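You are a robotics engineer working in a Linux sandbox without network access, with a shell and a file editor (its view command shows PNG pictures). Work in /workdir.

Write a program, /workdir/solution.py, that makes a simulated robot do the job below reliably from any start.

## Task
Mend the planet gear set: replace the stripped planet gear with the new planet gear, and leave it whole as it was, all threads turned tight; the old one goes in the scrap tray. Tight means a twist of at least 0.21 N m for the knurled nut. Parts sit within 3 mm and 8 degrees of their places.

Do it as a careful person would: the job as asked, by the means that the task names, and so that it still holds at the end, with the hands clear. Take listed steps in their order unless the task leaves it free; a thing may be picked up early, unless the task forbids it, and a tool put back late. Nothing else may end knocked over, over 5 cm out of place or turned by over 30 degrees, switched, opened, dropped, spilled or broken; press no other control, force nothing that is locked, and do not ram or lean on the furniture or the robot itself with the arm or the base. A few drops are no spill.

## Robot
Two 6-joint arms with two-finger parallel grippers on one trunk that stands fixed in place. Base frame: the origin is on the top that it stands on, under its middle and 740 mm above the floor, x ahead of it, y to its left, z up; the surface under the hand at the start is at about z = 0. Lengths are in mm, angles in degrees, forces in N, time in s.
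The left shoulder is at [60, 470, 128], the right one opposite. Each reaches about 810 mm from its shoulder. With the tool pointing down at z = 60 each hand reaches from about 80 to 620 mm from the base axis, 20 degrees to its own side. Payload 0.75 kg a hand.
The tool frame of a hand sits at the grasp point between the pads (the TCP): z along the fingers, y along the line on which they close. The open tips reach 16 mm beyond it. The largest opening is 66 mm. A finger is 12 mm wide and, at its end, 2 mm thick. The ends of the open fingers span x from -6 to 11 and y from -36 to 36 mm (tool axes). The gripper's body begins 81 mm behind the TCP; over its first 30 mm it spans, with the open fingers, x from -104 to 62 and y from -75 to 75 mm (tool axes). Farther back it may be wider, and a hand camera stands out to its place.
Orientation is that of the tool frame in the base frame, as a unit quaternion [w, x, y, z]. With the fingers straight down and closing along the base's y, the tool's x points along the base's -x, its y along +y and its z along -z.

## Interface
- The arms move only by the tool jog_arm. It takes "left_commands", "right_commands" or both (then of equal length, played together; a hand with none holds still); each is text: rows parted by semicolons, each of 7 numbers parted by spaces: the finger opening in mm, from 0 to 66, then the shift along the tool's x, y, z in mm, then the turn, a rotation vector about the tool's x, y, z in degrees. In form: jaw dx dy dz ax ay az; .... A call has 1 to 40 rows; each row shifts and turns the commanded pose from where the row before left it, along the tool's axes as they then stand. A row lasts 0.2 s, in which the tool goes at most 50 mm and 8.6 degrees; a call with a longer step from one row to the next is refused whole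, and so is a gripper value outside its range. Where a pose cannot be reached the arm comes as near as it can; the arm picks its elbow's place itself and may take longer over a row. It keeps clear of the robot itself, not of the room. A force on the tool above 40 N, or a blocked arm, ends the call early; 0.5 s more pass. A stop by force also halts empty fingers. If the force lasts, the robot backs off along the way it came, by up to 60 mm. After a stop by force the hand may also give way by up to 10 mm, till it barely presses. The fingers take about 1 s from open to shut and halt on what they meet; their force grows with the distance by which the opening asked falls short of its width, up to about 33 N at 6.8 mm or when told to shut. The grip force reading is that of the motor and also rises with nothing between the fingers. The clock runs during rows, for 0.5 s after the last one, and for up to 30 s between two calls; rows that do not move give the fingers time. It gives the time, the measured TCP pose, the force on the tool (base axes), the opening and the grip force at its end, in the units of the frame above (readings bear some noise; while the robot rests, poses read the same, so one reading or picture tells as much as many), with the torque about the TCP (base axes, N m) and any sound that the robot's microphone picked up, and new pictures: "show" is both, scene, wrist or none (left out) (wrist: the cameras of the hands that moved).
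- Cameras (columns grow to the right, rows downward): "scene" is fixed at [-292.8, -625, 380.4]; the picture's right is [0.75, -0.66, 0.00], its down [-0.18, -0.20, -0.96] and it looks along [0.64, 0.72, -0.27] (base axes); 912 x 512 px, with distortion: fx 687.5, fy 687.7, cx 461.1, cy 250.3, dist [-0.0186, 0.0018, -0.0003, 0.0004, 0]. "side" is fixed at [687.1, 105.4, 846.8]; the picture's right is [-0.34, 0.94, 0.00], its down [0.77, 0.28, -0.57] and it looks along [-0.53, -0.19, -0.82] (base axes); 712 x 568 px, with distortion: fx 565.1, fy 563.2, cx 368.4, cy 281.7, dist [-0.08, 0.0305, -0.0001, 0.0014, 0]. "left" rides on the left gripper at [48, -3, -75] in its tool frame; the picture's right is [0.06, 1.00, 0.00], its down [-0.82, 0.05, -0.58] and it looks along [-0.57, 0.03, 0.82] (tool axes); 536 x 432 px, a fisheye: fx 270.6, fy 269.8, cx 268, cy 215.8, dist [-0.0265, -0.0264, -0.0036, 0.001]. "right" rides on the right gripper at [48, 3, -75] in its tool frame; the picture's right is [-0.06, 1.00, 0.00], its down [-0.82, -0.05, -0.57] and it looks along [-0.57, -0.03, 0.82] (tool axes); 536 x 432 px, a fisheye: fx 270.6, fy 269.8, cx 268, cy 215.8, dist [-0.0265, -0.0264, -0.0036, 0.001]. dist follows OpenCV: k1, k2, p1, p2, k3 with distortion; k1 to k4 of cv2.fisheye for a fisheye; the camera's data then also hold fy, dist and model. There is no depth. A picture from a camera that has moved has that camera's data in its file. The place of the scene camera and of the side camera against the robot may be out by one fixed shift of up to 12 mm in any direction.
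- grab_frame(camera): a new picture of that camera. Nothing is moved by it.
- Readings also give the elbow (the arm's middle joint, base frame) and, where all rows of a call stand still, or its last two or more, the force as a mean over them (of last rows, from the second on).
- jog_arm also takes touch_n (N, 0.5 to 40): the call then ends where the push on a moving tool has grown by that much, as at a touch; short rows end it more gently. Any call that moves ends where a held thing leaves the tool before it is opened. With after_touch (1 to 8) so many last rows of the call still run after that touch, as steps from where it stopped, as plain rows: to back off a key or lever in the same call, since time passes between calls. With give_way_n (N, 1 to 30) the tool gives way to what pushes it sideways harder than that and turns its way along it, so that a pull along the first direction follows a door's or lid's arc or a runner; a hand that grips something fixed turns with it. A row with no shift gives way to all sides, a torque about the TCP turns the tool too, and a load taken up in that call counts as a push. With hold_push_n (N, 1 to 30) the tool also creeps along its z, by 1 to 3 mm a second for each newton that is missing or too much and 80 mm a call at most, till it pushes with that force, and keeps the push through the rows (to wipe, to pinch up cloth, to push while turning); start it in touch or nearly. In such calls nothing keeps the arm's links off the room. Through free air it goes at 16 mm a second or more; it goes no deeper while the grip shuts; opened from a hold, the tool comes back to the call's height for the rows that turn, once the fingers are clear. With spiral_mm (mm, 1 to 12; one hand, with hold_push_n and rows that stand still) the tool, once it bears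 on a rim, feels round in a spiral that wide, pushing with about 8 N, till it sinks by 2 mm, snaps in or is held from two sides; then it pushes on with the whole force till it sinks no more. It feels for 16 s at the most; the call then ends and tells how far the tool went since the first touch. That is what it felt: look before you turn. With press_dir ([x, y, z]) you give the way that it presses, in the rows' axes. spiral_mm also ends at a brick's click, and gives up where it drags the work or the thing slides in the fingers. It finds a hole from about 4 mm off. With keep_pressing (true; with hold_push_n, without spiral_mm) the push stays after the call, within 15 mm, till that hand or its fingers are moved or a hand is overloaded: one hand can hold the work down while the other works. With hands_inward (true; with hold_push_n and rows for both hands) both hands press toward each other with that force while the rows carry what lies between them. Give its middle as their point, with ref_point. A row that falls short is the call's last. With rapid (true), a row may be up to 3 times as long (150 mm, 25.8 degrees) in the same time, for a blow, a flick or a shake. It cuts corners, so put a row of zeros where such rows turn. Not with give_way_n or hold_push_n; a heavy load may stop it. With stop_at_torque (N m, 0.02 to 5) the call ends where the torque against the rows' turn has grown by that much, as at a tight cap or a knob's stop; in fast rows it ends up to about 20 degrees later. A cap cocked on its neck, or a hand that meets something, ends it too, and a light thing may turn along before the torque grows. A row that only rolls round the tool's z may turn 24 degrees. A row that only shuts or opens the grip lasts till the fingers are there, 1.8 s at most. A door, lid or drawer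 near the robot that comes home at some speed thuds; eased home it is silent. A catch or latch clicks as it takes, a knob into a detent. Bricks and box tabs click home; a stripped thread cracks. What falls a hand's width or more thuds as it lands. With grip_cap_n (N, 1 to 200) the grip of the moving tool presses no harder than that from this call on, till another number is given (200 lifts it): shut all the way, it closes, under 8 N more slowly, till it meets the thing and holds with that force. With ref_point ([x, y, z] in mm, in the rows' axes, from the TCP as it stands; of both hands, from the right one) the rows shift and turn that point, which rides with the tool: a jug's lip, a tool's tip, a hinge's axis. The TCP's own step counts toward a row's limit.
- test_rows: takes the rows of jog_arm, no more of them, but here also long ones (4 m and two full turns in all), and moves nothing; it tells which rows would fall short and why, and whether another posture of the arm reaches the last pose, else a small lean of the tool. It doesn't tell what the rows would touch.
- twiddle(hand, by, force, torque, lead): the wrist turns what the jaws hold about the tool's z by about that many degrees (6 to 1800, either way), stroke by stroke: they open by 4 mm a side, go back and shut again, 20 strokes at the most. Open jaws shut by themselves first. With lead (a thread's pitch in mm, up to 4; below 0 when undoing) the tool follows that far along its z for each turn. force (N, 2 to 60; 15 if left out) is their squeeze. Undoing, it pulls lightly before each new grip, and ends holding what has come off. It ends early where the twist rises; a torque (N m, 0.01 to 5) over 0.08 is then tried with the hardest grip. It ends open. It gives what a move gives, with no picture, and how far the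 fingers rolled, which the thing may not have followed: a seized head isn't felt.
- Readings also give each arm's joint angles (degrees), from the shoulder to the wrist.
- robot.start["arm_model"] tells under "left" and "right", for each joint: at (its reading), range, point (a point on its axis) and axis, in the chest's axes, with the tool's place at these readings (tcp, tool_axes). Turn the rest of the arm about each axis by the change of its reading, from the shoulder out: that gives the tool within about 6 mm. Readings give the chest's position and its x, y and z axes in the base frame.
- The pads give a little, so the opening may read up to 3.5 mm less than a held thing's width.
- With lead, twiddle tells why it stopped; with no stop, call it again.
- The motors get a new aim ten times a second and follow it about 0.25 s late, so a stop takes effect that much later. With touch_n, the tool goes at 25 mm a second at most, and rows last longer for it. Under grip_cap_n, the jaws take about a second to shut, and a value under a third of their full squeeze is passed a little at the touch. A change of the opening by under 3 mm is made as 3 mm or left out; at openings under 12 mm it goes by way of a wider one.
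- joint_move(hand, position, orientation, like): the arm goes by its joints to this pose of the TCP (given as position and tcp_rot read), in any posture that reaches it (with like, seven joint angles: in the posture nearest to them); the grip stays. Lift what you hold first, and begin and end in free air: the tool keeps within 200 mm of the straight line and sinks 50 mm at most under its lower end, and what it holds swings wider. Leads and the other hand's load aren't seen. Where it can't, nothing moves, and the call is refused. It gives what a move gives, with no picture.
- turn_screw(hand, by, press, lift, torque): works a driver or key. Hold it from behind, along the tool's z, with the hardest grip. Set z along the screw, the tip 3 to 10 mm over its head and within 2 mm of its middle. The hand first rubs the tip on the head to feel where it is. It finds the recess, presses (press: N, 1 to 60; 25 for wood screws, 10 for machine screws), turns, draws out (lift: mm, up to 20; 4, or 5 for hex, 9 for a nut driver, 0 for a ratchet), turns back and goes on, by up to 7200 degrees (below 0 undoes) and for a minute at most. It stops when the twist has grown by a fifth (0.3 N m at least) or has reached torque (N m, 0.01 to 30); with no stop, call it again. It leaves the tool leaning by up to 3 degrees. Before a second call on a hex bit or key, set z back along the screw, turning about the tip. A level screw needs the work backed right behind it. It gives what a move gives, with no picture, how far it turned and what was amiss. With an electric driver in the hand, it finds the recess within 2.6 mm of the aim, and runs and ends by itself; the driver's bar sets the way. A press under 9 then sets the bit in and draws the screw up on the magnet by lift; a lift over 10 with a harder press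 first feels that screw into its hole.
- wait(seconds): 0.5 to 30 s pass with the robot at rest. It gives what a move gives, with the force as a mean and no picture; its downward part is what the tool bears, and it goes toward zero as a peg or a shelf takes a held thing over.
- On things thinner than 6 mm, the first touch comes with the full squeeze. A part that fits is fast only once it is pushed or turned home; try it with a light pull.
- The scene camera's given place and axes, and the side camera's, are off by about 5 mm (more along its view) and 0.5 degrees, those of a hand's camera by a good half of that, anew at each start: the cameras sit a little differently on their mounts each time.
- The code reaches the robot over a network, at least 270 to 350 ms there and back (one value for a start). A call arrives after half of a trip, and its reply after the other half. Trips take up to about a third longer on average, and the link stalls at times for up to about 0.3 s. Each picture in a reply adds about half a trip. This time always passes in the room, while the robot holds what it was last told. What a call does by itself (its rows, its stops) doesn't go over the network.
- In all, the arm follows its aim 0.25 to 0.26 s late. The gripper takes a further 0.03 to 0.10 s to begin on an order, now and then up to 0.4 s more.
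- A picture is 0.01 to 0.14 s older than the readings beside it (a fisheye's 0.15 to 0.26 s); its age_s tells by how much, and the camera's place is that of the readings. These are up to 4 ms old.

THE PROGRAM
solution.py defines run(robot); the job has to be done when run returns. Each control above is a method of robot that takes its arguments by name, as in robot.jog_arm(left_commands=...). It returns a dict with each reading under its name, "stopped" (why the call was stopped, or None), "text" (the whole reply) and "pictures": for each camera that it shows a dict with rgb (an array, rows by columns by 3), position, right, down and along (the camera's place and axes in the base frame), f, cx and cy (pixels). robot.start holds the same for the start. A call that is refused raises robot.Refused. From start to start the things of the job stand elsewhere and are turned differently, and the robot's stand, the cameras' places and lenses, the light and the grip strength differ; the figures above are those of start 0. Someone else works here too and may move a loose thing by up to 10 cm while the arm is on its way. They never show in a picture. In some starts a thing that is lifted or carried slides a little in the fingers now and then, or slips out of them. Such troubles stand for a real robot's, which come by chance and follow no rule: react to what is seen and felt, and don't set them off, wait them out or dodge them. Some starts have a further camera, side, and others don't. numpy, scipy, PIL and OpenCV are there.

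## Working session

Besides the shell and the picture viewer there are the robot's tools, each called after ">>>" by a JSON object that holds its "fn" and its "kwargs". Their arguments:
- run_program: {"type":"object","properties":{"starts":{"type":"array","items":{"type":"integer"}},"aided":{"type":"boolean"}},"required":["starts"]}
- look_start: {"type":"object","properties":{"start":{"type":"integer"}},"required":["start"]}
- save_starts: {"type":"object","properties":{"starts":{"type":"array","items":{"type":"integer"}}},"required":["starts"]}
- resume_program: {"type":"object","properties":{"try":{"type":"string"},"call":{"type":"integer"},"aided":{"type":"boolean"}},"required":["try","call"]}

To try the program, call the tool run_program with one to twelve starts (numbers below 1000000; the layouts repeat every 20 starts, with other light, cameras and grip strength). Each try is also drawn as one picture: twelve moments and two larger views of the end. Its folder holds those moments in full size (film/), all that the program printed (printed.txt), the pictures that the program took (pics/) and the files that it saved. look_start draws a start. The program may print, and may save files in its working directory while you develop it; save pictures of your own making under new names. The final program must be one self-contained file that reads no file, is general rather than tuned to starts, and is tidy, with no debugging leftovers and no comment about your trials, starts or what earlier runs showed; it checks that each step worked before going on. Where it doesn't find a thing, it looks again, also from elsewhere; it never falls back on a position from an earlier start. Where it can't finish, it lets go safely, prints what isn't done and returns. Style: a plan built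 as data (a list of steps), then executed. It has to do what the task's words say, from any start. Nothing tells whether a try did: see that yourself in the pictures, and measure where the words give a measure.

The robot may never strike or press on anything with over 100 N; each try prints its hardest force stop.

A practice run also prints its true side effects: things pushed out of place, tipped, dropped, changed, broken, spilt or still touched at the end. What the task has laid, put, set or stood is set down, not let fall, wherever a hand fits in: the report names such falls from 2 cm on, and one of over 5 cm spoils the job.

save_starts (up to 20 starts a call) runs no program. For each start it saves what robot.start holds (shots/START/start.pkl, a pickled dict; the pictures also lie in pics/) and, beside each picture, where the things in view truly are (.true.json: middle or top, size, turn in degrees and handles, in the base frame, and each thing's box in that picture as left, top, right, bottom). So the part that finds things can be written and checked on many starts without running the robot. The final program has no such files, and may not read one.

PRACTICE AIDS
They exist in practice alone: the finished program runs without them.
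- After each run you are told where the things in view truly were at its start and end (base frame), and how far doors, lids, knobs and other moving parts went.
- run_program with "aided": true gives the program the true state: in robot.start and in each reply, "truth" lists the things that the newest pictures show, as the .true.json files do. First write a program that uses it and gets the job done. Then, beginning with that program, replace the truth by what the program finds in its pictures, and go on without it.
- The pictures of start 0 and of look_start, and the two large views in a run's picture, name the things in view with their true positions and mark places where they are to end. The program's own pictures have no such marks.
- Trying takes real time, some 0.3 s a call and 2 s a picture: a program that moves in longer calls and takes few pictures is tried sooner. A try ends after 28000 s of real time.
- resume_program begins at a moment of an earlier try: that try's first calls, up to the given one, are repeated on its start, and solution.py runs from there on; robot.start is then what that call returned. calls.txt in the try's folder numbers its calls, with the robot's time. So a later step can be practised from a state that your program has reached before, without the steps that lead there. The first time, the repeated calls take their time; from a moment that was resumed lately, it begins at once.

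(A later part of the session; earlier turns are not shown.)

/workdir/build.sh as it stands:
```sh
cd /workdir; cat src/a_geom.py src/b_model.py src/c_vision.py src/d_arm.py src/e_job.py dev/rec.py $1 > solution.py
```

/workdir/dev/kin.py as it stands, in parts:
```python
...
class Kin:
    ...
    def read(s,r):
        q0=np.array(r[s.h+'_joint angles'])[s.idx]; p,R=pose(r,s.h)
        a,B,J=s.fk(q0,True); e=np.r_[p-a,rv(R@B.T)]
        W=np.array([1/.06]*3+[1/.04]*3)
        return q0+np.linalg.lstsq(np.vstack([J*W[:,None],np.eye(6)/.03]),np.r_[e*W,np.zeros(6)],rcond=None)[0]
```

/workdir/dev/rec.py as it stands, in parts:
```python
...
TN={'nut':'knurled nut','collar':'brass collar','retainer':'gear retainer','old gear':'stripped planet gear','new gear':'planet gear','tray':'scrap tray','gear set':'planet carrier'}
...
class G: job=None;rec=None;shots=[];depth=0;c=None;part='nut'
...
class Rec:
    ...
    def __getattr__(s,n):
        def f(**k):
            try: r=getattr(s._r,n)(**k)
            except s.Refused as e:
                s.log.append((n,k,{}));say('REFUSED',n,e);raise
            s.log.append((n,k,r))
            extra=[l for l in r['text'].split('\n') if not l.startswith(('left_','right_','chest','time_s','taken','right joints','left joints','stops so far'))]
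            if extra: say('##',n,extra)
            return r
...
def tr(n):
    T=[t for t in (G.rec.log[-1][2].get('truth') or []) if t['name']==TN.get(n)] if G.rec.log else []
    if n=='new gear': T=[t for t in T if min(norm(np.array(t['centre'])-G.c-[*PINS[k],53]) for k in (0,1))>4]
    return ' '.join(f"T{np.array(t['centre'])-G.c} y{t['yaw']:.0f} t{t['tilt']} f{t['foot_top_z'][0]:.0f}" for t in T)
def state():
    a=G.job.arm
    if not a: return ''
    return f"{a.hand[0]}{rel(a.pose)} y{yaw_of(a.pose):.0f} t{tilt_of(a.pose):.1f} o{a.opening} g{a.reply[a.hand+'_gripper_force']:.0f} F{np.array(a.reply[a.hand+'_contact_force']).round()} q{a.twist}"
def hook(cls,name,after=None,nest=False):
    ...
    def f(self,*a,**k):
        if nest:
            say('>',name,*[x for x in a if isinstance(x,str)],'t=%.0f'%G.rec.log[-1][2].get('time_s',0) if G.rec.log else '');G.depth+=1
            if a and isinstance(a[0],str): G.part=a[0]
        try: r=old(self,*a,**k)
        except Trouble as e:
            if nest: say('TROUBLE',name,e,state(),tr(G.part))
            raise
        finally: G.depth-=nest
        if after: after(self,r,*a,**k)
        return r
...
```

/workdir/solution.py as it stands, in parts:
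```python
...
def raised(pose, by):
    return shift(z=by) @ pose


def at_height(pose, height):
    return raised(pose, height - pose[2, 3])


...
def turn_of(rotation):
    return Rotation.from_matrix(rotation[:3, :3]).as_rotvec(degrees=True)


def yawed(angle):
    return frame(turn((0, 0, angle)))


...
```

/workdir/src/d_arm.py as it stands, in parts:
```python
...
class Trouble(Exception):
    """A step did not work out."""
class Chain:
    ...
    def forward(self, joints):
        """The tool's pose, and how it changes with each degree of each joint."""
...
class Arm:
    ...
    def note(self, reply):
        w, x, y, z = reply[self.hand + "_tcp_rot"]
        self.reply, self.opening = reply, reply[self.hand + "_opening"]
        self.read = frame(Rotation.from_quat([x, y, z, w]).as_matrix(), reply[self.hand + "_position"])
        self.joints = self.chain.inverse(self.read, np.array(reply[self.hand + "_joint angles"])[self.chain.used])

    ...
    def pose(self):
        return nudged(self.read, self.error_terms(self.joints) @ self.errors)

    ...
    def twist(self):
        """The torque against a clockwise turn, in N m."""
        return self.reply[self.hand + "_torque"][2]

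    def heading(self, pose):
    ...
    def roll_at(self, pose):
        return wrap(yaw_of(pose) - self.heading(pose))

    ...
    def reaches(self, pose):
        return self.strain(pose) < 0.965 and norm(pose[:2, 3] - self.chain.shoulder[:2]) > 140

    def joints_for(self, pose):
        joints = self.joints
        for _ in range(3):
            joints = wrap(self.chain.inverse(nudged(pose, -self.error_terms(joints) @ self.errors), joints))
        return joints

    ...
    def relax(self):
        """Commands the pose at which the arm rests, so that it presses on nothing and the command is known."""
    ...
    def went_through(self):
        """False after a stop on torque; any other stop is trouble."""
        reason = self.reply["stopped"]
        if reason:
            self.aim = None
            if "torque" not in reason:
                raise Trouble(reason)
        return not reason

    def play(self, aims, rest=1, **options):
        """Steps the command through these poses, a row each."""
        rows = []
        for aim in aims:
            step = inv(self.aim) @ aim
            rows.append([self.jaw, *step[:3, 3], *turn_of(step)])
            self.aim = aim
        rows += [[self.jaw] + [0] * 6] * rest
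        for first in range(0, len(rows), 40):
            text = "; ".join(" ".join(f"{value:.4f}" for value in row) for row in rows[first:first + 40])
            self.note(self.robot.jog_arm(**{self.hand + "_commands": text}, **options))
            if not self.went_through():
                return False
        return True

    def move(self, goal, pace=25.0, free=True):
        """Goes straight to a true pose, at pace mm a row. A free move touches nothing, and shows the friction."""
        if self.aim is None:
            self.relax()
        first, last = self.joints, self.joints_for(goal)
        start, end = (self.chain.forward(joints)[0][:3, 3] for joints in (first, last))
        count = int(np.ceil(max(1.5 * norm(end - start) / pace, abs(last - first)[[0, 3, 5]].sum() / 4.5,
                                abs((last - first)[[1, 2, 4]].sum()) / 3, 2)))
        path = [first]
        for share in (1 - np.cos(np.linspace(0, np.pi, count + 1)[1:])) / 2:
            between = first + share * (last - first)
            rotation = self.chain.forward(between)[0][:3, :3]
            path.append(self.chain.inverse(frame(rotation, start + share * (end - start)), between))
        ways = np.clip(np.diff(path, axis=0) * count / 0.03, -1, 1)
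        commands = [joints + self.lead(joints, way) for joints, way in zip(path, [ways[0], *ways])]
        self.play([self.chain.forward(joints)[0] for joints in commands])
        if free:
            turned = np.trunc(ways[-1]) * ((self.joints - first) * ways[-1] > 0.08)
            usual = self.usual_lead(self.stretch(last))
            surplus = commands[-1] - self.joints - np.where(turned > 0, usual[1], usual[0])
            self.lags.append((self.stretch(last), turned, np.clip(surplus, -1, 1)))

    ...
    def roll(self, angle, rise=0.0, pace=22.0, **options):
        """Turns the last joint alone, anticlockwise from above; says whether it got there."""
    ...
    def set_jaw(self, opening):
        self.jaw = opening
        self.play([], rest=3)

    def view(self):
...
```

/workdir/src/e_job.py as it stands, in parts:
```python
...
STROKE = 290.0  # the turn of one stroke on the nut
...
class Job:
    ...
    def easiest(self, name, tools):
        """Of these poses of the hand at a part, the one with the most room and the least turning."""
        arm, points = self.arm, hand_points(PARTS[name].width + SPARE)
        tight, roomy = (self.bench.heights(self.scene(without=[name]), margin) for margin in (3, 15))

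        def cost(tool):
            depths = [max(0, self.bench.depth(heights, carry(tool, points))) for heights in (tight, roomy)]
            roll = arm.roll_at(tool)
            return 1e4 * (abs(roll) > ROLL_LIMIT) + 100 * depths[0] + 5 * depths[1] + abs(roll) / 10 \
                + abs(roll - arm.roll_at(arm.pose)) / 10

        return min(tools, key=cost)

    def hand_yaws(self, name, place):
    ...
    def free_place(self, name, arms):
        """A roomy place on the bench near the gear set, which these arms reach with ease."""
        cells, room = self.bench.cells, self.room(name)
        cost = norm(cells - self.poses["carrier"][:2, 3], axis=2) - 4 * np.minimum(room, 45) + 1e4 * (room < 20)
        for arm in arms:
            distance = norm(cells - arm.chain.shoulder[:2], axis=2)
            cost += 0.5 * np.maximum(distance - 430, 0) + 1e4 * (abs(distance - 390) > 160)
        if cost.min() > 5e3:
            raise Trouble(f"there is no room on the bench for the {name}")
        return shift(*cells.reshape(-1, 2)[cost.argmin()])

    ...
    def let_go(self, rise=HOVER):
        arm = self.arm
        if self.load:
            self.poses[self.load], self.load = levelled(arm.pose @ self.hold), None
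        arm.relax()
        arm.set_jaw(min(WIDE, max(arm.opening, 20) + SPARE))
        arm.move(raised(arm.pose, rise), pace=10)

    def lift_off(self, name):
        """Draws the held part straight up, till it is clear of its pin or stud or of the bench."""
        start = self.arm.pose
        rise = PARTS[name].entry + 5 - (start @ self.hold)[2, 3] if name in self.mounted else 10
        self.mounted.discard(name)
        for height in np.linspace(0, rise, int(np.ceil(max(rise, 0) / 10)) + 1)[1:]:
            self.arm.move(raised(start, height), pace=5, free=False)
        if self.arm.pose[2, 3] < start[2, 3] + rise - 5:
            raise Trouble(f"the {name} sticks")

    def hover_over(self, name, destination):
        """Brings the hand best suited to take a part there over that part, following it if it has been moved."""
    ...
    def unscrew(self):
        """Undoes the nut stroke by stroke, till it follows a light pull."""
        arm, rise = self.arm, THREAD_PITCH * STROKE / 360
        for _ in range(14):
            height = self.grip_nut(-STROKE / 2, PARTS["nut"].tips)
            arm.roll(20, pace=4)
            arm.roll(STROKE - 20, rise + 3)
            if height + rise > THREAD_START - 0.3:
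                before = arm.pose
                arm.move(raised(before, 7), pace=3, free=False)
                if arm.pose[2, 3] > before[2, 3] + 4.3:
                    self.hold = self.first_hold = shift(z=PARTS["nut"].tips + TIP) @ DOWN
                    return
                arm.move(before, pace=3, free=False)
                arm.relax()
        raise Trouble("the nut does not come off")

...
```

```bash
cd /workdir && python - <<'EOF'
import re
p='src/d_arm.py';s=open(p).read()
s=s.replace('''        return self.reply[self.hand + "_torque"][2]
''','''        return -self.read[:3, 2] @ self.reply[self.hand + "_torque"]
''')
s=s.replace('''self.chain.shoulder[:2]) > 140
''','''self.chain.shoulder[:2]) > 160
''')
s=s.replace('''        """False after a stop on torque; any other stop is trouble."""
        reason = self.reply["stopped"]
''','''        """False after a stop on torque; any other stop is trouble, and so is a row that fell short."""
        reason = "the arm cannot get there" if "out of reach" in self.reply["text"] else self.reply["stopped"]
''')
old=s[s.index("    def play("):s.index("    def move(")]
new='''    def commands(self, aims):
        """The rows that step the command through these poses."""
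        steps = [inv(before) @ after for before, after in zip([self.aim, *aims], aims)]
        rows = [" ".join(f"{value:.4f}" for value in (self.jaw, *step[:3, 3], *turn_of(step))) for step in steps]
        return {self.hand + "_commands": "; ".join(rows)}

    def play(self, aims, rest=1, **options):
        """Goes through these poses, a row each, and rests for some more rows; says whether it got through."""
        aims = aims + aims[-1:] * rest
        for first in range(0, len(aims), 40):
            batch = aims[first:first + 40]
            self.note(self.robot.jog_arm(**self.commands(batch), **options))
            self.aim = batch[-1]
            if not self.went_through():
                return False
        return True

    def is_allowed(self, goal):
        """Whether the robot would take the hand to this true pose, coming from above."""
        if self.aim is None:
            self.relax()
        rolls = np.linspace(self.roll_at(self.pose) - self.roll_at(goal), 0, 4)
        aims = [at_height(goal, 150) @ yawed(-roll) for roll in rolls] + [self.chain.forward(self.joints_for(goal))[0]]
        return "robot's body" not in self.robot.test_rows(**self.commands(aims))["text"]

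'''
s=s.replace(old,new)
s=s.replace('''        self.jaw = opening
        self.play([], rest=3)
''','''        if self.aim is None:
            self.relax()
        self.jaw = opening
        self.play([self.aim], rest=2)
''')
open(p,'w').write(s)

p='src/e_job.py';s=open(p).read()
s=s.replace('''        return min(tools, key=cost)
''','''        for tool in sorted(tools, key=cost):
            if arm.is_allowed(tool):
                return tool
        raise Trouble(f"the hand has no room at the {name}")
''')
s=s.replace('''        for arm in arms:
            distance =''','''        cost += 1e4 * (norm(cells, axis=2) < 150)
        for arm in arms:
            distance =''')
s=s.replace('''pace=5, free=False)
        self.let_go()
        self.poses[name] = at_height''','''pace=5, free=False)
        if (self.arm.pose @ self.hold)[2, 3] > place[2, 3] + 7:
            raise Trouble(f"the {name} does not get down to its place")
        self.let_go()
        self.poses[name] = at_height''')
s=s.replace('''            arm.roll(20, pace=4)
            arm.roll(STROKE - 20, rise + 3)
''','''            arm.roll(20, 3, pace=4)
            arm.roll(STROKE - 20, rise)
''')
s=s.replace('''                arm.move(raised(before, 7), pace=3, free=False)
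                if arm.pose[2, 3] > before[2, 3] + 4.3:
''','''                for _ in range(2):
                    arm.move(at_height(before, arm.pose[2, 3] + 5.5), pace=3, free=False)
                if arm.pose[2, 3] > before[2, 3] + 3.5:
''')
s=s.replace("THREAD_START - 0.3:","THREAD_START - 0.8:")
open(p,'w').write(s)
p='dev/rec.py';s=open(p).read()
s=s.replace("q{a.twist}","q{a.twist:.2f}")
s=s.replace("'stops so far'))]","'stops so far','every row is in'))]")
s=s.replace("T=[t for t in (G.rec.log[-1][2].get('truth') or []) if t['name']==TN.get(n)] if G.rec.log else []","T=[t for t in next((l[2]['truth'] for l in G.rec.log[::-1] if l[2].get('truth')),[]) if t['name']==TN.get(n)]")
s=s.replace("'t=%.0f'%G.rec.log[-1][2].get('time_s',0) if G.rec.log else ''","'t=%.0f'%next((l[2]['time_s'] for l in G.rec.log[::-1] if 'time_s' in l[2]),0)")
open(p,'w').write(s)
EOF
sh build.sh; python -c "import ast;ast.parse(open('/workdir/solution.py').read())"
```

```text
(no output)
```

>>> {"fn": "run_program", "kwargs": {"starts": [13,0,2,4], "aided": true}}

```text
start 13: the program ran to its end; ended at 677 s after 328 calls; force stops 0; side effects: none; picture: runs/009_start13/film.png
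truly, at the start (base frame, mm): planet gear middle [234.0, -30.0, 53.0], turned -90.0 degrees; planet gear middle [183.0, -1.0, 53.0], turned -90.0 degrees; planet gear middle [266.0, -191.0, 7.0], turned -92.0 degrees; gear retainer middle [208.0, -30.0, 67.0], turned -90.0 degrees; brass collar middle [200.0, -30.0, 78.0], turned -90.0 degrees; knurled nut middle [200.0, -30.0, 89.0], turned -90.0 degrees; stripped planet gear middle [183.0, -59.0, 53.0], turned -90.0 degrees; scrap scrap tray top [180.0, 200.0, 4.0], turned -90.0 degrees; leaflet middle [467.0, -111.0, 133.0], turned -86.0 degrees; planet carrier middle [200.0, -30.0, 55.0], turned -90.0 degrees; scrap tray middle [180.0, 200.0, 18.0], turned -90.0 degrees
truly, at the end (base frame, mm): planet gear middle [234.0, -31.0, 53.0], turned -91.0 degrees; planet gear middle [184.0, 0.0, 53.0], turned -91.0 degrees; planet gear middle [183.0, -59.0, 53.0], turned -168.0 degrees; gear retainer middle [209.0, -30.0, 67.0], turned -92.0 degrees; brass collar middle [200.0, -30.0, 78.0], turned -93.0 degrees; knurled nut middle [200.0, -30.0, 89.0], turned 74.0 degrees; stripped planet gear middle [176.0, 194.0, 11.0], turned -149.0 degrees; scrap scrap tray top [180.0, 200.0, 4.0], turned -90.0 degrees; scrap tray middle [180.0, 200.0, 18.0], turned -90.0 degrees; planet carrier middle [200.0, -30.0, 55.0], turned -91.0 degrees; leaflet middle [467.0, -111.0, 133.0], turned -86.0 degrees
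The gear set is mended.

start 0: the program ran to its end; ended at 673 s after 344 calls; force stops 0; side effects: none; picture: runs/009_start0/film.png
truly, at the start (base frame, mm): planet gear middle [334.0, -80.0, 53.0], turned -90.0 degrees; planet gear middle [283.0, -51.0, 53.0], turned -90.0 degrees; planet gear middle [134.0, -170.0, 7.0], turned 123.0 degrees; gear retainer middle [308.0, -80.0, 67.0], turned -90.0 degrees; brass collar middle [300.0, -80.0, 78.0], turned -90.0 degrees; knurled nut middle [300.0, -80.0, 89.0], turned -90.0 degrees; stripped planet gear middle [283.0, -110.0, 53.0], turned -90.0 degrees; scrap scrap tray top [280.0, 150.0, 4.0], turned -90.0 degrees; planet carrier middle [300.0, -80.0, 55.0], turned -90.0 degrees; scrap tray middle [280.0, 150.0, 18.0], turned -90.0 degrees; leaflet middle [590.0, 0.0, 133.0], turned -82.0 degrees
truly, at the end (base frame, mm): planet gear middle [334.0, -81.0, 53.0], turned -91.0 degrees; planet gear middle [284.0, -51.0, 53.0], turned -91.0 degrees; planet gear middle [283.0, -109.0, 53.0], turned 137.0 degrees; gear retainer middle [309.0, -80.0, 67.0], turned -92.0 degrees; brass collar middle [300.0, -80.0, 78.0], turned -92.0 degrees; knurled nut middle [300.0, -80.0, 89.0], turned 69.0 degrees; stripped planet gear middle [276.0, 146.0, 11.0], turned -30.0 degrees; scrap scrap tray top [280.0, 150.0, 4.0], turned -90.0 degrees; scrap tray middle [280.0, 150.0, 18.0], turned -90.0 degrees; planet carrier middle [300.0, -80.0, 55.0], turned -91.0 degrees
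The gear set is mended.

start 2: the program ran to its end; ended at 742 s after 367 calls; force stops 0; side effects: none; picture: runs/009_start2/film.png
truly, at the start (base frame, mm): planet gear middle [184.0, 20.0, 53.0], turned -90.0 degrees; planet gear middle [133.0, 49.0, 53.0], turned -90.0 degrees; planet gear middle [101.0, -199.0, 7.0], turned -79.0 degrees; gear retainer middle [159.0, 20.0, 67.0], turned -90.0 degrees; brass collar middle [150.0, 20.0, 78.0], turned -90.0 degrees; knurled nut middle [150.0, 20.0, 89.0], turned -90.0 degrees; stripped planet gear middle [133.0, -9.0, 53.0], turned -90.0 degrees; scrap scrap tray top [130.0, 250.0, 4.0], turned -90.0 degrees; leaflet middle [392.0, 66.0, 133.0], turned -92.0 degrees; planet carrier middle [150.0, 20.0, 55.0], turned -90.0 degrees; scrap tray middle [130.0, 250.0, 18.0], turned -90.0 degrees
truly, at the end (base frame, mm): planet gear middle [184.0, 19.0, 53.0], turned -91.0 degrees; planet gear middle [134.0, 49.0, 53.0], turned -91.0 degrees; planet gear middle [132.0, -9.0, 53.0], turned -95.0 degrees; gear retainer middle [158.0, 20.0, 67.0], turned -92.0 degrees; brass collar middle [150.0, 20.0, 78.0], turned -169.0 degrees; knurled nut middle [150.0, 20.0, 89.0], turned -137.0 degrees; stripped planet gear middle [136.0, 243.0, 11.0], turned -135.0 degrees; scrap scrap tray top [130.0, 250.0, 4.0], turned -90.0 degrees; scrap tray middle [130.0, 250.0, 18.0], turned -90.0 degrees; leaflet middle [392.0, 66.0, 133.0], turned -92.0 degrees; planet carrier middle [150.0, 20.0, 55.0], turned -91.0 degrees
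Trouble when trying to put the stripped gear in the scrap tray: the hand has no room at the old gear
The gear set is mended.

start 4: the program ran to its end; ended at 1084 s after 341 calls; force stops 2, the hardest at 40 N; side effects: none; picture: runs/009_start4/film.png
truly, at the start (base frame, mm): planet gear middle [384.0, -30.0, 53.0], turned -90.0 degrees; planet gear middle [333.0, -1.0, 53.0], turned -90.0 degrees; planet gear middle [356.0, -227.0, 7.0], turned 71.0 degrees; gear retainer middle [358.0, -30.0, 67.0], turned -90.0 degrees; brass collar middle [350.0, -30.0, 78.0], turned -90.0 degrees; knurled nut middle [350.0, -30.0, 89.0], turned -90.0 degrees; stripped planet gear middle [333.0, -60.0, 53.0], turned -90.0 degrees; scrap scrap tray top [330.0, 200.0, 4.0], turned -90.0 degrees; scrap tray middle [330.0, 200.0, 18.0], turned -90.0 degrees; planet carrier middle [350.0, -30.0, 55.0], turned -90.0 degrees; leaflet middle [586.0, -61.0, 133.0], turned -93.0 degrees
truly, at the end (base frame, mm): planet gear middle [384.0, -30.0, 53.0], turned -89.0 degrees; planet gear middle [333.0, -1.0, 53.0], turned -90.0 degrees; planet gear middle [356.0, -227.0, 7.0], turned 71.0 degrees; gear retainer middle [358.0, -30.0, 67.0], turned -90.0 degrees; brass collar middle [350.0, -30.0, 79.0], turned -86.0 degrees; knurled nut middle [350.0, -30.0, 97.0], turned 104.0 degrees; stripped planet gear middle [333.0, -60.0, 53.0], turned -90.0 degrees; scrap scrap tray top [330.0, 200.0, 4.0], turned -90.0 degrees; scrap tray middle [330.0, 200.0, 18.0], turned -90.0 degrees; planet carrier middle [350.0, -30.0, 55.0], turned -90.0 degrees; leaflet middle [586.0, -61.0, 133.0], turned -93.0 degrees
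Trouble when trying to unscrew the nut: stopped in row 10 (right hand): the force on the tool passed its limit at 40 N (the readings are from after the stop); the commanded pose is now the measured one
Trouble when trying to free the hand: stopped in row 9 (right hand): the force on the tool passed its limit at 40 N (the readings are from after the stop); the commanded pose is now the measured one
Trouble when trying to take the collar off: the collar is nowhere to be seen
Trouble when trying to take the collar off: the collar is nowhere to be seen
Trouble when trying to take the collar off: the collar is nowhere to be seen
Trouble when trying to take the collar off: the collar is nowhere to be seen
Not done: take the collar off; take the retainer off; put the stripped gear in the scrap tray; put the new gear on its pin; put the retainer back; put the collar back; start the nut on its thread; turn the nut tight; take the hands clear.
```

```bash
cd /workdir; awk '/> put_on nut/,0' runs/009_start13/trace.txt | cut -c1-150
```

```text
246 > put_on nut t=493
246  > pick_up nut t=493
248   move r[ -1.6 -112.2 107.4] y75 t0.4 o65.7 g0 F[ 3. 10. 0.] q-0.01 miss [-0.7 -0.2 -0.6] 
249   move r[ -0.7 -111.3 50.3] y75 t0.2 o65.7 g0 F[1. 2. 4.] q-0.07 miss [0.2 0.7 0.3] 
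250   look [ 0. 0.4 -0.4 -0. -0.2 0.1] 0.78 549
250   spot nut True [ -0.8 -112.2 0.3] 90 0 T[ -2. -112. 6.] y-62 t0 f0
251   move r[ -0.5 -111.9 36.8] y75 t0.2 o42.6 g0 F[-1. 2. 4.] q0.04 miss [0.4 0.2 0.5] 
252   move r[ -1.4 -112.2 17.4] y75 t0.0 o42.6 g0 F[-0. 2. 3.] q0.01 miss [-0.6 -0.1 -0.9] 
253   look [ 0.4 -0.1 -0.2 0.1 -0.1 -0.1] 0.73 342
253   spot nut True [ -1.1 -112.4 0.7] 90 0 T[ -2. -112. 6.] y-62 t0 f0
254   jaw 0 r[ -0.4 -113. 16.4] y75 t0.3 o28.5 g33 F[0. 0. 3.] q-0.01 T[ -1. -112. 6.] y-62 t0 f0
255   push r[ -0.6 -113.2 25.1] y75 t0.3 o28.5 g33 F[-0. -0. -7.] q-0.02 miss [-0.2 -0.2 -1.3] T[ -1. -112. 14.] y-62 t0 f9
255  > slide_on nut t=508
256   move r[ -0.4 -113.7 119.5] y75 t0.4 o28.5 g33 F[-0. 0. -6.] q0.08 miss [ 0.2 -0.5 0.5] T[ -1. -113. 108.] y-62 t0 f103
257   move r[ 0.5 -0.5 123.8] y-144 t0.4 o28.1 g33 F[ -3. -11. -2.] q-0.02 miss [ 0.2 -0.6 0.1] T[ 0. -1. 113.] y80 t0 f107
258   look [ 0.1 0.2 0.4 -0.2 -0. 0.1] 0.87 509
258   load [-0.1 0. 0.2 0. -0.4 0. ] [ 0.2 -0.6 108.3] 0.82 55 T[ 0. -1. 113.] y80 t0 f107
259   move r[ 0.5 0. 118.3] y-143 t0.2 o28.1 g33 F[1. 2. 4.] q-0.02 miss [ 0.1 -0.3 0.3] T[ 0. 0. 107.] y80 t0 f101
260   look [ 0.1 0.1 -0.1 -0.1 0. 0.1] 0.85 493
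260   load [-0.2 0. 0.3 0.1 -0.4 0. ] [ 0.2 -0.2 102.2] 0.85 58 T[ 0. 0. 107.] y80 t0 f101
261   move r[ 0.5 0.3 113.9] y-143 t0.1 o28.1 g33 F[1. 1. 2.] q-0.01 miss [ 0.1 -0. 0.4] T[ 0. 0. 103.] y80 t0 f97
262   push r[ 0.5 0.5 108.8] y-143 t0.1 o28.1 g33 F[ 0. 3. 17.] q-0.02 miss [0.1 0.1 3.5] T[ 0. 0. 98.] y80 t0 f92
263  roll -290 True r[ 0.2 0.4 107.4] y-72 t0.3 o28.5 g33 F[-1. -2. 5.] q0.02 T[ 0. 0. 97.] y150 t0 f91
263 > tighten t=529
263  > run_down t=529
264   jaw 43 r[ 0.2 0.1 103.6] y-73 t0.1 o43.3 g0 F[-1. -2. 3.] q0.02 T[ 0. 0. 97.] y150 t0 f91
265   roll 290 True r[ 0.9 0.2 103. ] y-144 t0.2 o43.3 g0 F[2. 2. 3.] q-0.05 T[ 0. 0. 97.] y150 t0 f91
266   look [-0.2 -0.2 0.2 0. -0. 0.1] 0.85 468
266   onpin nut True [-0. 0.1 8.4 -0.2 0.3 -0. ] 0.75 67 l0.99 T[ 0. 0. 97.] y150 t0 f91
267   move r[ 0.6 -0.2 108.6] y-143 t0.2 o43.3 g0 F[ 0. 0. -6.] q0.01 miss [ 0.6 -0.2 1.7] 
268   move r[ 0.4 -0.1 105.6] y-143 t0.1 o43.3 g0 F[-1. -5. 0.] q0.02 miss [ 0.4 -0.1 -1.3] 
269   move r[ 0.6 0.1 107.6] y-143 t0.2 o43.3 g0 F[-0. -1. -6.] q0.01 miss [0.6 0.1 0.7] 
270   jaw 0 r[ 0.5 0.4 108.4] y-143 t0.2 o28.9 g33 F[ 1. 2. -0.] q-0.03 T[ 0. 0. 97.] y150 t0 f91
272   roll -290 True r[ 0.2 0.6 107.1] y-73 t0.4 o28.9 g33 F[-0. 2. 0.] q0.07 T[ 0. 0. 96.] y-139 t0 f90
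273   jaw 43 r[ 0.2 0.6 107.1] y-73 t0.5 o42.9 g0 F[-0. -4. -1.] q0.03 T[ 0. 0. 96.] y-139 t0 f90
274   roll 290 True r[ 0.5 0.7 107.1] y-143 t0.6 o42.9 g0 F[-1. -2. -0.] q0.01 T[ 0. 0. 96.] y-139 t0 f90
275   look [-0.1 -0.1 0.1 -0.1 -0.1 0.1] 0.85 506
275   onpin nut True [ 0. 0.1 7.2 -0.5 -0.1 0. ] 0.74 66 l0.99 T[ 0. 0. 96.] y-139 t0 f90
276   jaw 0 r[ 0.4 0.5 107.2] y-143 t0.6 o28.5 g33 F[ 0. -4. -0.] q0.03 T[ 0. 0. 96.] y-139 t0 f90
278   roll -290 True r[ -0.1 0.3 106.2] y-72 t0.7 o28.9 g33 F[-0. 1. 0.] q0.12 T[ 0. 0. 94.] y-68 t0 f89
279   jaw 43 r[ 0.8 0.6 106.3] y-73 t0.9 o42.6 g0 F[1. 0. 0.] q-0.03 T[ 0. 0. 94.] y-68 t0 f89
280   roll 290 True r[ 0. 0.7 106.2] y-144 t0.8 o42.6 g0 F[-1. -1. -1.] q-0.02 T[ 0. 0. 94.] y-68 t0 f89
281   look [-0.1 0.2 0. -0. -0.1 0. ] 0.85 508
281   onpin nut True [ 0. 0.1 6.3 -0.3 0.4 -0. ] 0.69 61 l0.99 T[ 0. 0. 94.] y-68 t0 f89
282   jaw 0 r[ 0.1 0.1 106.2] y-144 t0.8 o28.9 g33 F[-1. -4. -0.] q0.05 T[ 0. 0. 94.] y-68 t0 f89
284   roll -290 True r[ -0.5 0. 105.3] y-73 t1.1 o28.5 g33 F[-0. 0. 1.] q0.07 T[ 0. 0. 93.] y4 t0 f88
285   jaw 43 r[ 0.4 0.9 105.3] y-73 t1.3 o43.3 g0 F[1. 3. 2.] q0.05 T[ 0. 0. 93.] y4 t0 f88
286   roll 290 True r[ -0. 1.3 105.3] y-143 t1.2 o43.3 g0 F[ 1. 3. -1.] q-0.03 T[ 0. 0. 93.] y4 t0 f88
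287   look [ 0.2 0.2 -0.1 -0. -0. 0. ] 0.85 511
287   onpin nut True [-0.1 0.3 5.1 -0.1 0.1 -0. ] 0.78 67 l0.99 T[ 0. 0. 93.] y4 t0 f88
288   move r[ -0.3 0.2 103.5] y-143 t0.0 o43.3 g0 F[ -4. -11. -2.] q0.00 miss [-0.3 0.2 -0.2] 
289   jaw 0 r[ -0.3 0.1 103.3] y-143 t0.0 o28.9 g33 F[-3. -9. -0.] q-0.02 T[ 0. 0. 93.] y4 t0 f88
291   roll -290 True r[ 0.5 -0. 102.1] y-73 t0.5 o28.9 g33 F[-3. -4. -2.] q0.05 T[ 0. 0. 92.] y74 t0 f86
292   jaw 43 r[ -0.5 0.3 102.1] y-73 t0.3 o42.6 g0 F[ 1. -1. -0.] q0.06 T[ 0. 0. 92.] y74 t0 f86
293   roll 290 True r[ -0.4 0.7 102.1] y-144 t0.4 o42.6 g0 F[-0. -1. -0.] q-0.03 T[ 0. 0. 92.] y74 t0 f86
294   look [-0.1 -0.1 0.1 -0. -0. 0.2] 0.81 482
294   onpin nut True [-0.1 0.2 3.7 -0.5 -0.2 0. ] 0.73 64 l0.99 T[ 0. 0. 92.] y74 t0 f86
295   jaw 0 r[ 0.1 0.2 102.1] y-144 t0.4 o28.5 g33 F[-1. -2. 0.] q-0.02 T[ 0. 0. 92.] y74 t0 f86
297   roll -290 True r[ 0.2 0.2 101. ] y-73 t0.6 o28.5 g33 F[-0. -0. 1.] q0.08 T[ 0. 0. 91.] y144 t0 f85
298   jaw 43 r[ 0. 0.4 101. ] y-73 t0.6 o42.6 g0 F[1. 0. 1.] q0.04 T[ 0. 0. 91.] y144 t0 f85
299   roll 290 True r[ 0.5 0.7 100.8] y-144 t0.8 o42.6 g0 F[-1. -3. -2.] q-0.02 T[ 0. 0. 91.] y144 t0 f85
300   look [-0.1 -0.1 0.1 -0. -0. 0.1] 0.83 494
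300   onpin nut True [-0.1 0.2 2.4 -0.2 -0.2 -0. ] 0.70 61 l0.99 T[ 0. 0. 91.] y144 t0 f85
301   jaw 0 r[ 0.2 0.2 100.9] y-144 t0.7 o28.9 g33 F[-1. -7. 0.] q0.00 T[ 0. 0. 91.] y144 t0 f85
304   roll -290 True r[-0.2 0.1 99.8] y-73 t1.0 o28.9 g33 F[-0. -4. 1.] q0.05 T[ 0. 0. 90.] y-145 t0 f84
305   jaw 43 r[-0.2 0. 99.8] y-74 t1.0 o42.9 g0 F[-1. -4. -1.] q-0.02 T[ 0. 0. 90.] y-145 t0 f84
306   roll 290 True r[ -0. 0.6 100. ] y-143 t1.2 o42.9 g0 F[1. 4. 2.] q0.01 T[ 0. 0. 90.] y-145 t0 f84
307   look [ 0.1 0.1 -0.1 -0. -0. 0.1] 0.81 481
307   onpin nut True [-0. 0.2 1.9 -0.4 -0. -0. ] 0.71 61 l0.99 T[ 0. 0. 90.] y-145 t0 f84
308   jaw 0 r[ 0.3 0.4 99.9] y-143 t1.2 o28.5 g33 F[-0. -3. 0.] q0.02 T[ 0. 0. 90.] y-145 t0 f84
310   ## jog_arm ['stopped in row 25 (right hand): the torque grew by the amount asked; the commanded pose is now the measured one']
310   roll -290 False r[ 0.1 0.1 99.1] y79 t1.5 o28.5 g33 F[-0. -2. 1.] q-0.23 T[ 0. 0. 89.] y79 t0 f83
312  jaw 43 r[-0. 0.1 99.1] y80 t1.5 o43.3 g0 F[1. 5. 0.] q0.08 T[ 0. 0. 89.] y79 t0 f83
313  roll 12 True r[-0. 0.2 99.1] y92 t1.5 o43.3 g0 F[1. 6. 1.] q-0.04 T[ 0. 0. 89.] y79 t0 f83
314  look [-0.4 -0.7 -0.2 0.2 0.3 -0.1] 0.85 513
314  onpin nut True [-0.2 -0.1 0.9 0.4 -0.3 -0. ] 0.55 48 l0.98 T[ 0. 0. 89.] y79 t0 f83
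315  jaw 0 r[-0.4 -0.1 98.9] y92 t1.6 o28.9 g33 F[ 1. 2. -0.] q0.03 T[ 0. 0. 89.] y79 t0 f83
317  roll -2 True r[-0.4 -0.1 98.9] y90 t1.6 o28.9 g33 F[ 1. 1. -0.] q0.19 T[ 0. 0. 89.] y78 t0 f83
318  roll -2 True r[-0.4 -0.1 98.9] y89 t1.6 o28.9 g33 F[0. 1. 0.] q0.20 T[ 0. 0. 89.] y77 t0 f83
319  roll -2 True r[-0.4 -0.1 98.9] y87 t1.7 o28.9 g33 F[1. 1. 0.] q0.23 T[ 0. 0. 89.] y77 t0 f83
320  roll -2 True r[-0.4 -0.1 98.9] y85 t1.6 o28.5 g33 F[ 0. -0. -0.] q0.30 T[ 0. 0. 89.] y76 t0 f83
321  roll -2 True r[-0.4 -0.1 98.9] y83 t1.6 o28.5 g33 F[ 2. 0. -1.] q0.33 T[ 0. 0. 89.] y75 t0 f83
322  roll -2 True r[-0.4 -0.1 99. ] y81 t1.6 o28.5 g33 F[ 1. -2. 0.] q0.30 T[ 0. 0. 89.] y75 t0 f83
323  roll -2 True r[-0.5 0. 98.8] y79 t1.7 o28.5 g33 F[2. 5. 4.] q0.34 T[ 0. 0. 89.] y74 t0 f83
324  roll -2 True r[-0.5 0.3 98.8] y77 t1.9 o28.5 g33 F[3. 5. 4.] q0.40 T[ 0. 0. 89.] y74 t0 f83
326  jaw 42 r[-0.5 0.4 98.8] y77 t1.7 o42.6 g0 F[ 1. 2. -0.] q-0.01 T[ 0. 0. 89.] y74 t0 f83
327  move r[ -0.6 0.3 130.1] y77 t1.7 o42.6 g0 F[ 0. -0. -5.] q0.01 miss [-0.1 -0.1 -0.7] 
327 > withdraw t=672
328  move r[ 23.7 -271.9 249.8] y0 t0.2 o65.7 g0 F[4. 5. 3.] q0.02 miss [-1.6 0.2 -0.2] 
```

```bash
cd /workdir && awk '/> unscrew/,/> take_off collar/' runs/009_start4/trace.txt | cut -c1-170 | grep -v "jaw 43\|roll -2\| look" | tail -60
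```

```text
20    onpin nut True [-0. -0. 0.9 0.1 -0.1 0. ] 0.87 77 l0.99 T[ 0. 0. 89.] y-90 t0 f83
21    move r[ 0.6 1.2 122.3] y-88 t0.3 o43.0 g0 F[ 9. 13. 3.] q-0.02 miss [0.6 1.2 4. ] 
22    move r[ 0.5 0.5 102.2] y-88 t0.3 o43.0 g0 F[2. 2. 3.] q-0.01 miss [ 0.5 0.5 -0.2] 
23    jaw 0 r[ 0.3 0.6 101.9] y-88 t0.3 o28.4 g33 F[ 0. -0. 3.] q-0.03 T[ 0. 0. 89.] y-90 t0 f83
25    roll 20 True r[ -0. 0.1 102.3] y-69 t0.1 o28.4 g33 F[ -6. -10. -11.] q-0.04 T[ 0. 0. 89.] y-71 t0 f84
26    roll 270 True r[ 0.2 0.4 103.2] y-159 t0.0 o28.4 g33 F[ -7. -10. -11.] q-0.05 T[ 0. 0. 90.] y-161 t0 f85
29    onpin nut True [ 0. 0. 1.8 0.2 0.4 -0. ] 0.82 74 l0.99 T[ 0. 0. 90.] y-161 t0 f85
30    move r[ 1.3 2. 104.9] y-88 t0.5 o43.4 g0 F[ 8. 13. 0.] q0.01 miss [1.3 2. 1.7] 
31    move r[ -0.7 -0.9 105.4] y-88 t0.2 o43.4 g0 F[ 8. 14. 1.] q-0.02 miss [-0.7 -0.9 2.1] 
32    move r[ -0.5 -0.8 101.1] y-88 t0.6 o43.4 g0 F[-4. -8. -0.] q-0.01 miss [-0.5 -0.8 -2.2] 
33    move r[ -0. 1.3 105.1] y-88 t0.5 o43.4 g0 F[ 8. 14. 2.] q-0.00 miss [-0. 1.3 1.9] 
34    jaw 0 r[ 0.4 0.8 105. ] y-88 t0.5 o28.6 g33 F[5. 6. 1.] q-0.01 T[ 0. 0. 90.] y-162 t0 f85
36    roll 20 True r[ -0. 0.2 105.5] y-68 t0.3 o28.6 g33 F[ -8. -13. -8.] q-0.06 T[ 0. 0. 90.] y-143 t0 f85
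37    roll 270 True r[ 0.6 0.2 106.4] y-159 t0.2 o28.6 g33 F[-4. -6. -3.] q-0.07 T[ 0. 0. 92.] y127 t0 f86
40    onpin nut True [ 0.1 -0. 2.7 0.6 0.5 -0. ] 0.85 77 l0.99 T[ 0. 0. 91.] y127 t0 f86
41    move r[ 0.6 0.5 103. ] y-88 t0.3 o42.7 g0 F[3. 2. 2.] q0.03 miss [ 0.6 0.5 -1.1] 
42    jaw 0 r[ 0.4 0.6 102.9] y-88 t0.3 o28.7 g33 F[4. 5. 5.] q0.03 T[ 0. 0. 91.] y126 t0 f86
44    roll 20 True r[ 0.3 0.4 103.2] y-69 t0.4 o28.7 g33 F[-4. -6. -9.] q-0.05 T[ 0. 0. 91.] y146 t0 f86
45    roll 270 True r[ 0.6 0.3 104.4] y-159 t0.2 o28.7 g33 F[ 3. 4. -5.] q-0.02 T[ 0. 0. 93.] y56 t0 f87
48    onpin nut True [ 0.1 0.1 4. -0.1 0.6 -0. ] 0.81 73 l0.99 T[ 0. 0. 93.] y56 t0 f87
49    move r[ 0.8 0.5 106.5] y-88 t0.3 o42.7 g0 F[ 8. 13. 1.] q-0.02 miss [0.8 0.5 1. ] 
50    move r[ -0.4 -1.3 104.4] y-88 t0.4 o42.7 g0 F[2. 4. 4.] q0.00 miss [-0.4 -1.3 -1.2] 
51    move r[ 1.6 2.4 110.5] y-88 t0.8 o42.7 g0 F[-5. -8. -2.] q0.04 miss [1.6 2.4 5. ] 
52    move r[ 0.2 0.5 105.5] y-88 t0.3 o42.7 g0 F[-2. -3. 2.] q0.01 miss [0.2 0.5 0. ] 
53    jaw 0 r[ 0.2 0.5 105.1] y-88 t0.2 o28.6 g33 F[-4. -5. 1.] q-0.01 T[ 0. 0. 93.] y56 t0 f87
55    roll 20 True r[ -0. -0. 105.7] y-68 t0.2 o28.6 g33 F[-2. -3. -7.] q-0.07 T[ 0. -1. 93.] y75 t0 f87
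56    roll 270 True r[ 0.5 0.3 106.7] y-158 t0.2 o28.6 g33 F[ 1. 3. -1.] q-0.03 T[ 0. 0. 94.] y-15 t0 f88
59    onpin nut True [ 0.1 0.1 5.3 -0.1 0.7 0. ] 0.80 72 l0.99 T[ 0. 0. 94.] y-15 t0 f88
60    jaw 0 r[ 0.5 -0.3 107.4] y-88 t0.3 o28.7 g33 F[-2. -2. -0.] q-0.03 T[ 0. 0. 94.] y-15 t0 f88
62    roll 20 True r[ 0.7 -0.6 107.8] y-69 t0.3 o28.7 g33 F[4. 6. 1.] q-0.09 T[ 0. -1. 94.] y5 t0 f88
63    roll 270 True r[ -0.1 -0.2 109.2] y-158 t0.4 o28.7 g33 F[-1. -0. -1.] q-0.08 T[ 0. 0. 95.] y-85 t0 f89
66    onpin nut True [ 0.1 0. 6.2 -0.3 0.6 -0. ] 0.77 69 l0.99 T[ 0. 0. 95.] y-85 t0 f89
67    move r[ 0.4 0.7 109.4] y-88 t0.2 o42.7 g0 F[10. 13. 1.] q0.02 miss [0.4 0.7 1.7] 
68    move r[ 0.2 1.1 109. ] y-88 t0.2 o42.7 g0 F[-0. 1. 2.] q-0.03 miss [0.2 1.1 1.3] 
69    move r[ 0.8 -0.1 108.8] y-88 t0.2 o42.7 g0 F[ 4. 6. -2.] q-0.01 miss [ 0.8 -0.1 1.1] 
70    move r[ 0. -0.4 107.3] y-88 t0.1 o42.7 g0 F[2. 2. 3.] q-0.03 miss [ 0. -0.4 -0.4] 
71    jaw 0 r[ 0.3 -0.5 107.3] y-88 t0.1 o28.4 g33 F[-0. -3. 2.] q-0.03 T[ 0. 0. 95.] y-86 t0 f89
73    roll 20 True r[ 0.5 -1.2 108.1] y-68 t0.2 o28.4 g33 F[-0. -2. -6.] q-0.10 T[ 0. -1. 95.] y-66 t1 f90
74    roll 270 True r[ -0.7 -0.6 109. ] y-158 t0.2 o28.6 g33 F[ -5. -8. -10.] q-0.02 T[ 0. -1. 96.] y-156 t0 f91
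77    onpin nut True [ 0.1 -0.1 7.3 0.2 0.4 0. ] 0.80 73 l0.99 T[ 0. 0. 96.] y-156 t0 f91
78    move r[ 0.3 0.7 110. ] y-88 t0.2 o42.7 g0 F[10. 14. 2.] q0.01 miss [0.3 0.7 1.2] 
79    jaw 0 r[ 0.3 1. 109.7] y-88 t0.4 o28.9 g33 F[ 8. 14. 3.] q0.05 T[ 0. 0. 96.] y-156 t0 f91
81    roll 20 True r[ -0. 0.6 110. ] y-68 t0.1 o28.9 g33 F[-3. -4. -2.] q-0.06 T[ 0. -1. 96.] y-136 t0 f91
82    roll 270 True r[ 0.5 0.4 111.3] y-158 t0.1 o28.9 g33 F[0. 2. 1.] q-0.04 T[ 0. 0. 97.] y134 t0 f92
83    push r[ -0.7 -0.6 114.7] y-158 t0.4 o28.9 g32 F[ -6. -9. -16.] q-0.01 miss [-1.2 -1. -2.1] T[ -1. -1. 101.] y134 t1 f95
84    push r[ -1.1 -1.1 116.1] y-159 t0.7 o28.9 g33 F[ -5. -7. -15.] q-0.01 miss [-1.6 -1.5 -4.1] T[ -2. -2. 102.] y134 t2 f96
85   push r[ -2.1 -1.6 116.3] y-158 t0.9 o29.1 g32 F[ -5. -6. -16.] q-0.08 miss [-1. -0.5 -2.7] T[ -3. -2. 102.] y134 t3 f96
85  > lay_down t=187
87   move r[ -2.5 -1.7 116.3] y-158 t1.1 o29.1 g33 F[ -1. -0. -14.] q-0.01 miss [-0.4 -0.1 -4.7] T[ -3. -3. 102.] y134 t3 f96
88   ## jog_arm ['stopped in row 10 (right hand): the force on the tool passed its limit at 40 N (the readings are from after the stop); the commanded pose is now the mea
88   TROUBLE lay_down stopped in row 10 (right hand): the force on the tool passed its limit at 40 N (the readings are from after the stop); the commanded pose is now the
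88  TROUBLE take_off stopped in row 10 (right hand): the force on the tool passed its limit at 40 N (the readings are from after the stop); the commanded pose is now the 
88 > recover t=192
88  > lay_down t=192
91   move r[ -4.1 -3.6 118.2] y-176 t1.4 o29.2 g33 F[ -7. -9. -24.] q0.04 miss [-0.8 -0.1 -2.8] T[ -4. -4. 101.] y118 t4 f94
92   ## jog_arm ['stopped in row 9 (right hand): the force on the tool passed its limit at 40 N (the readings are from after the stop); the commanded pose is now the meas
92   TROUBLE lay_down stopped in row 9 (right hand): the force on the tool passed its limit at 40 N (the readings are from after the stop); the commanded pose is now the 
92  TROUBLE recover stopped in row 9 (right hand): the force on the tool passed its limit at 40 N (the readings are from after the stop); the commanded pose is now the me
92 > take_off nut t=197
92 > take_off collar t=197
```

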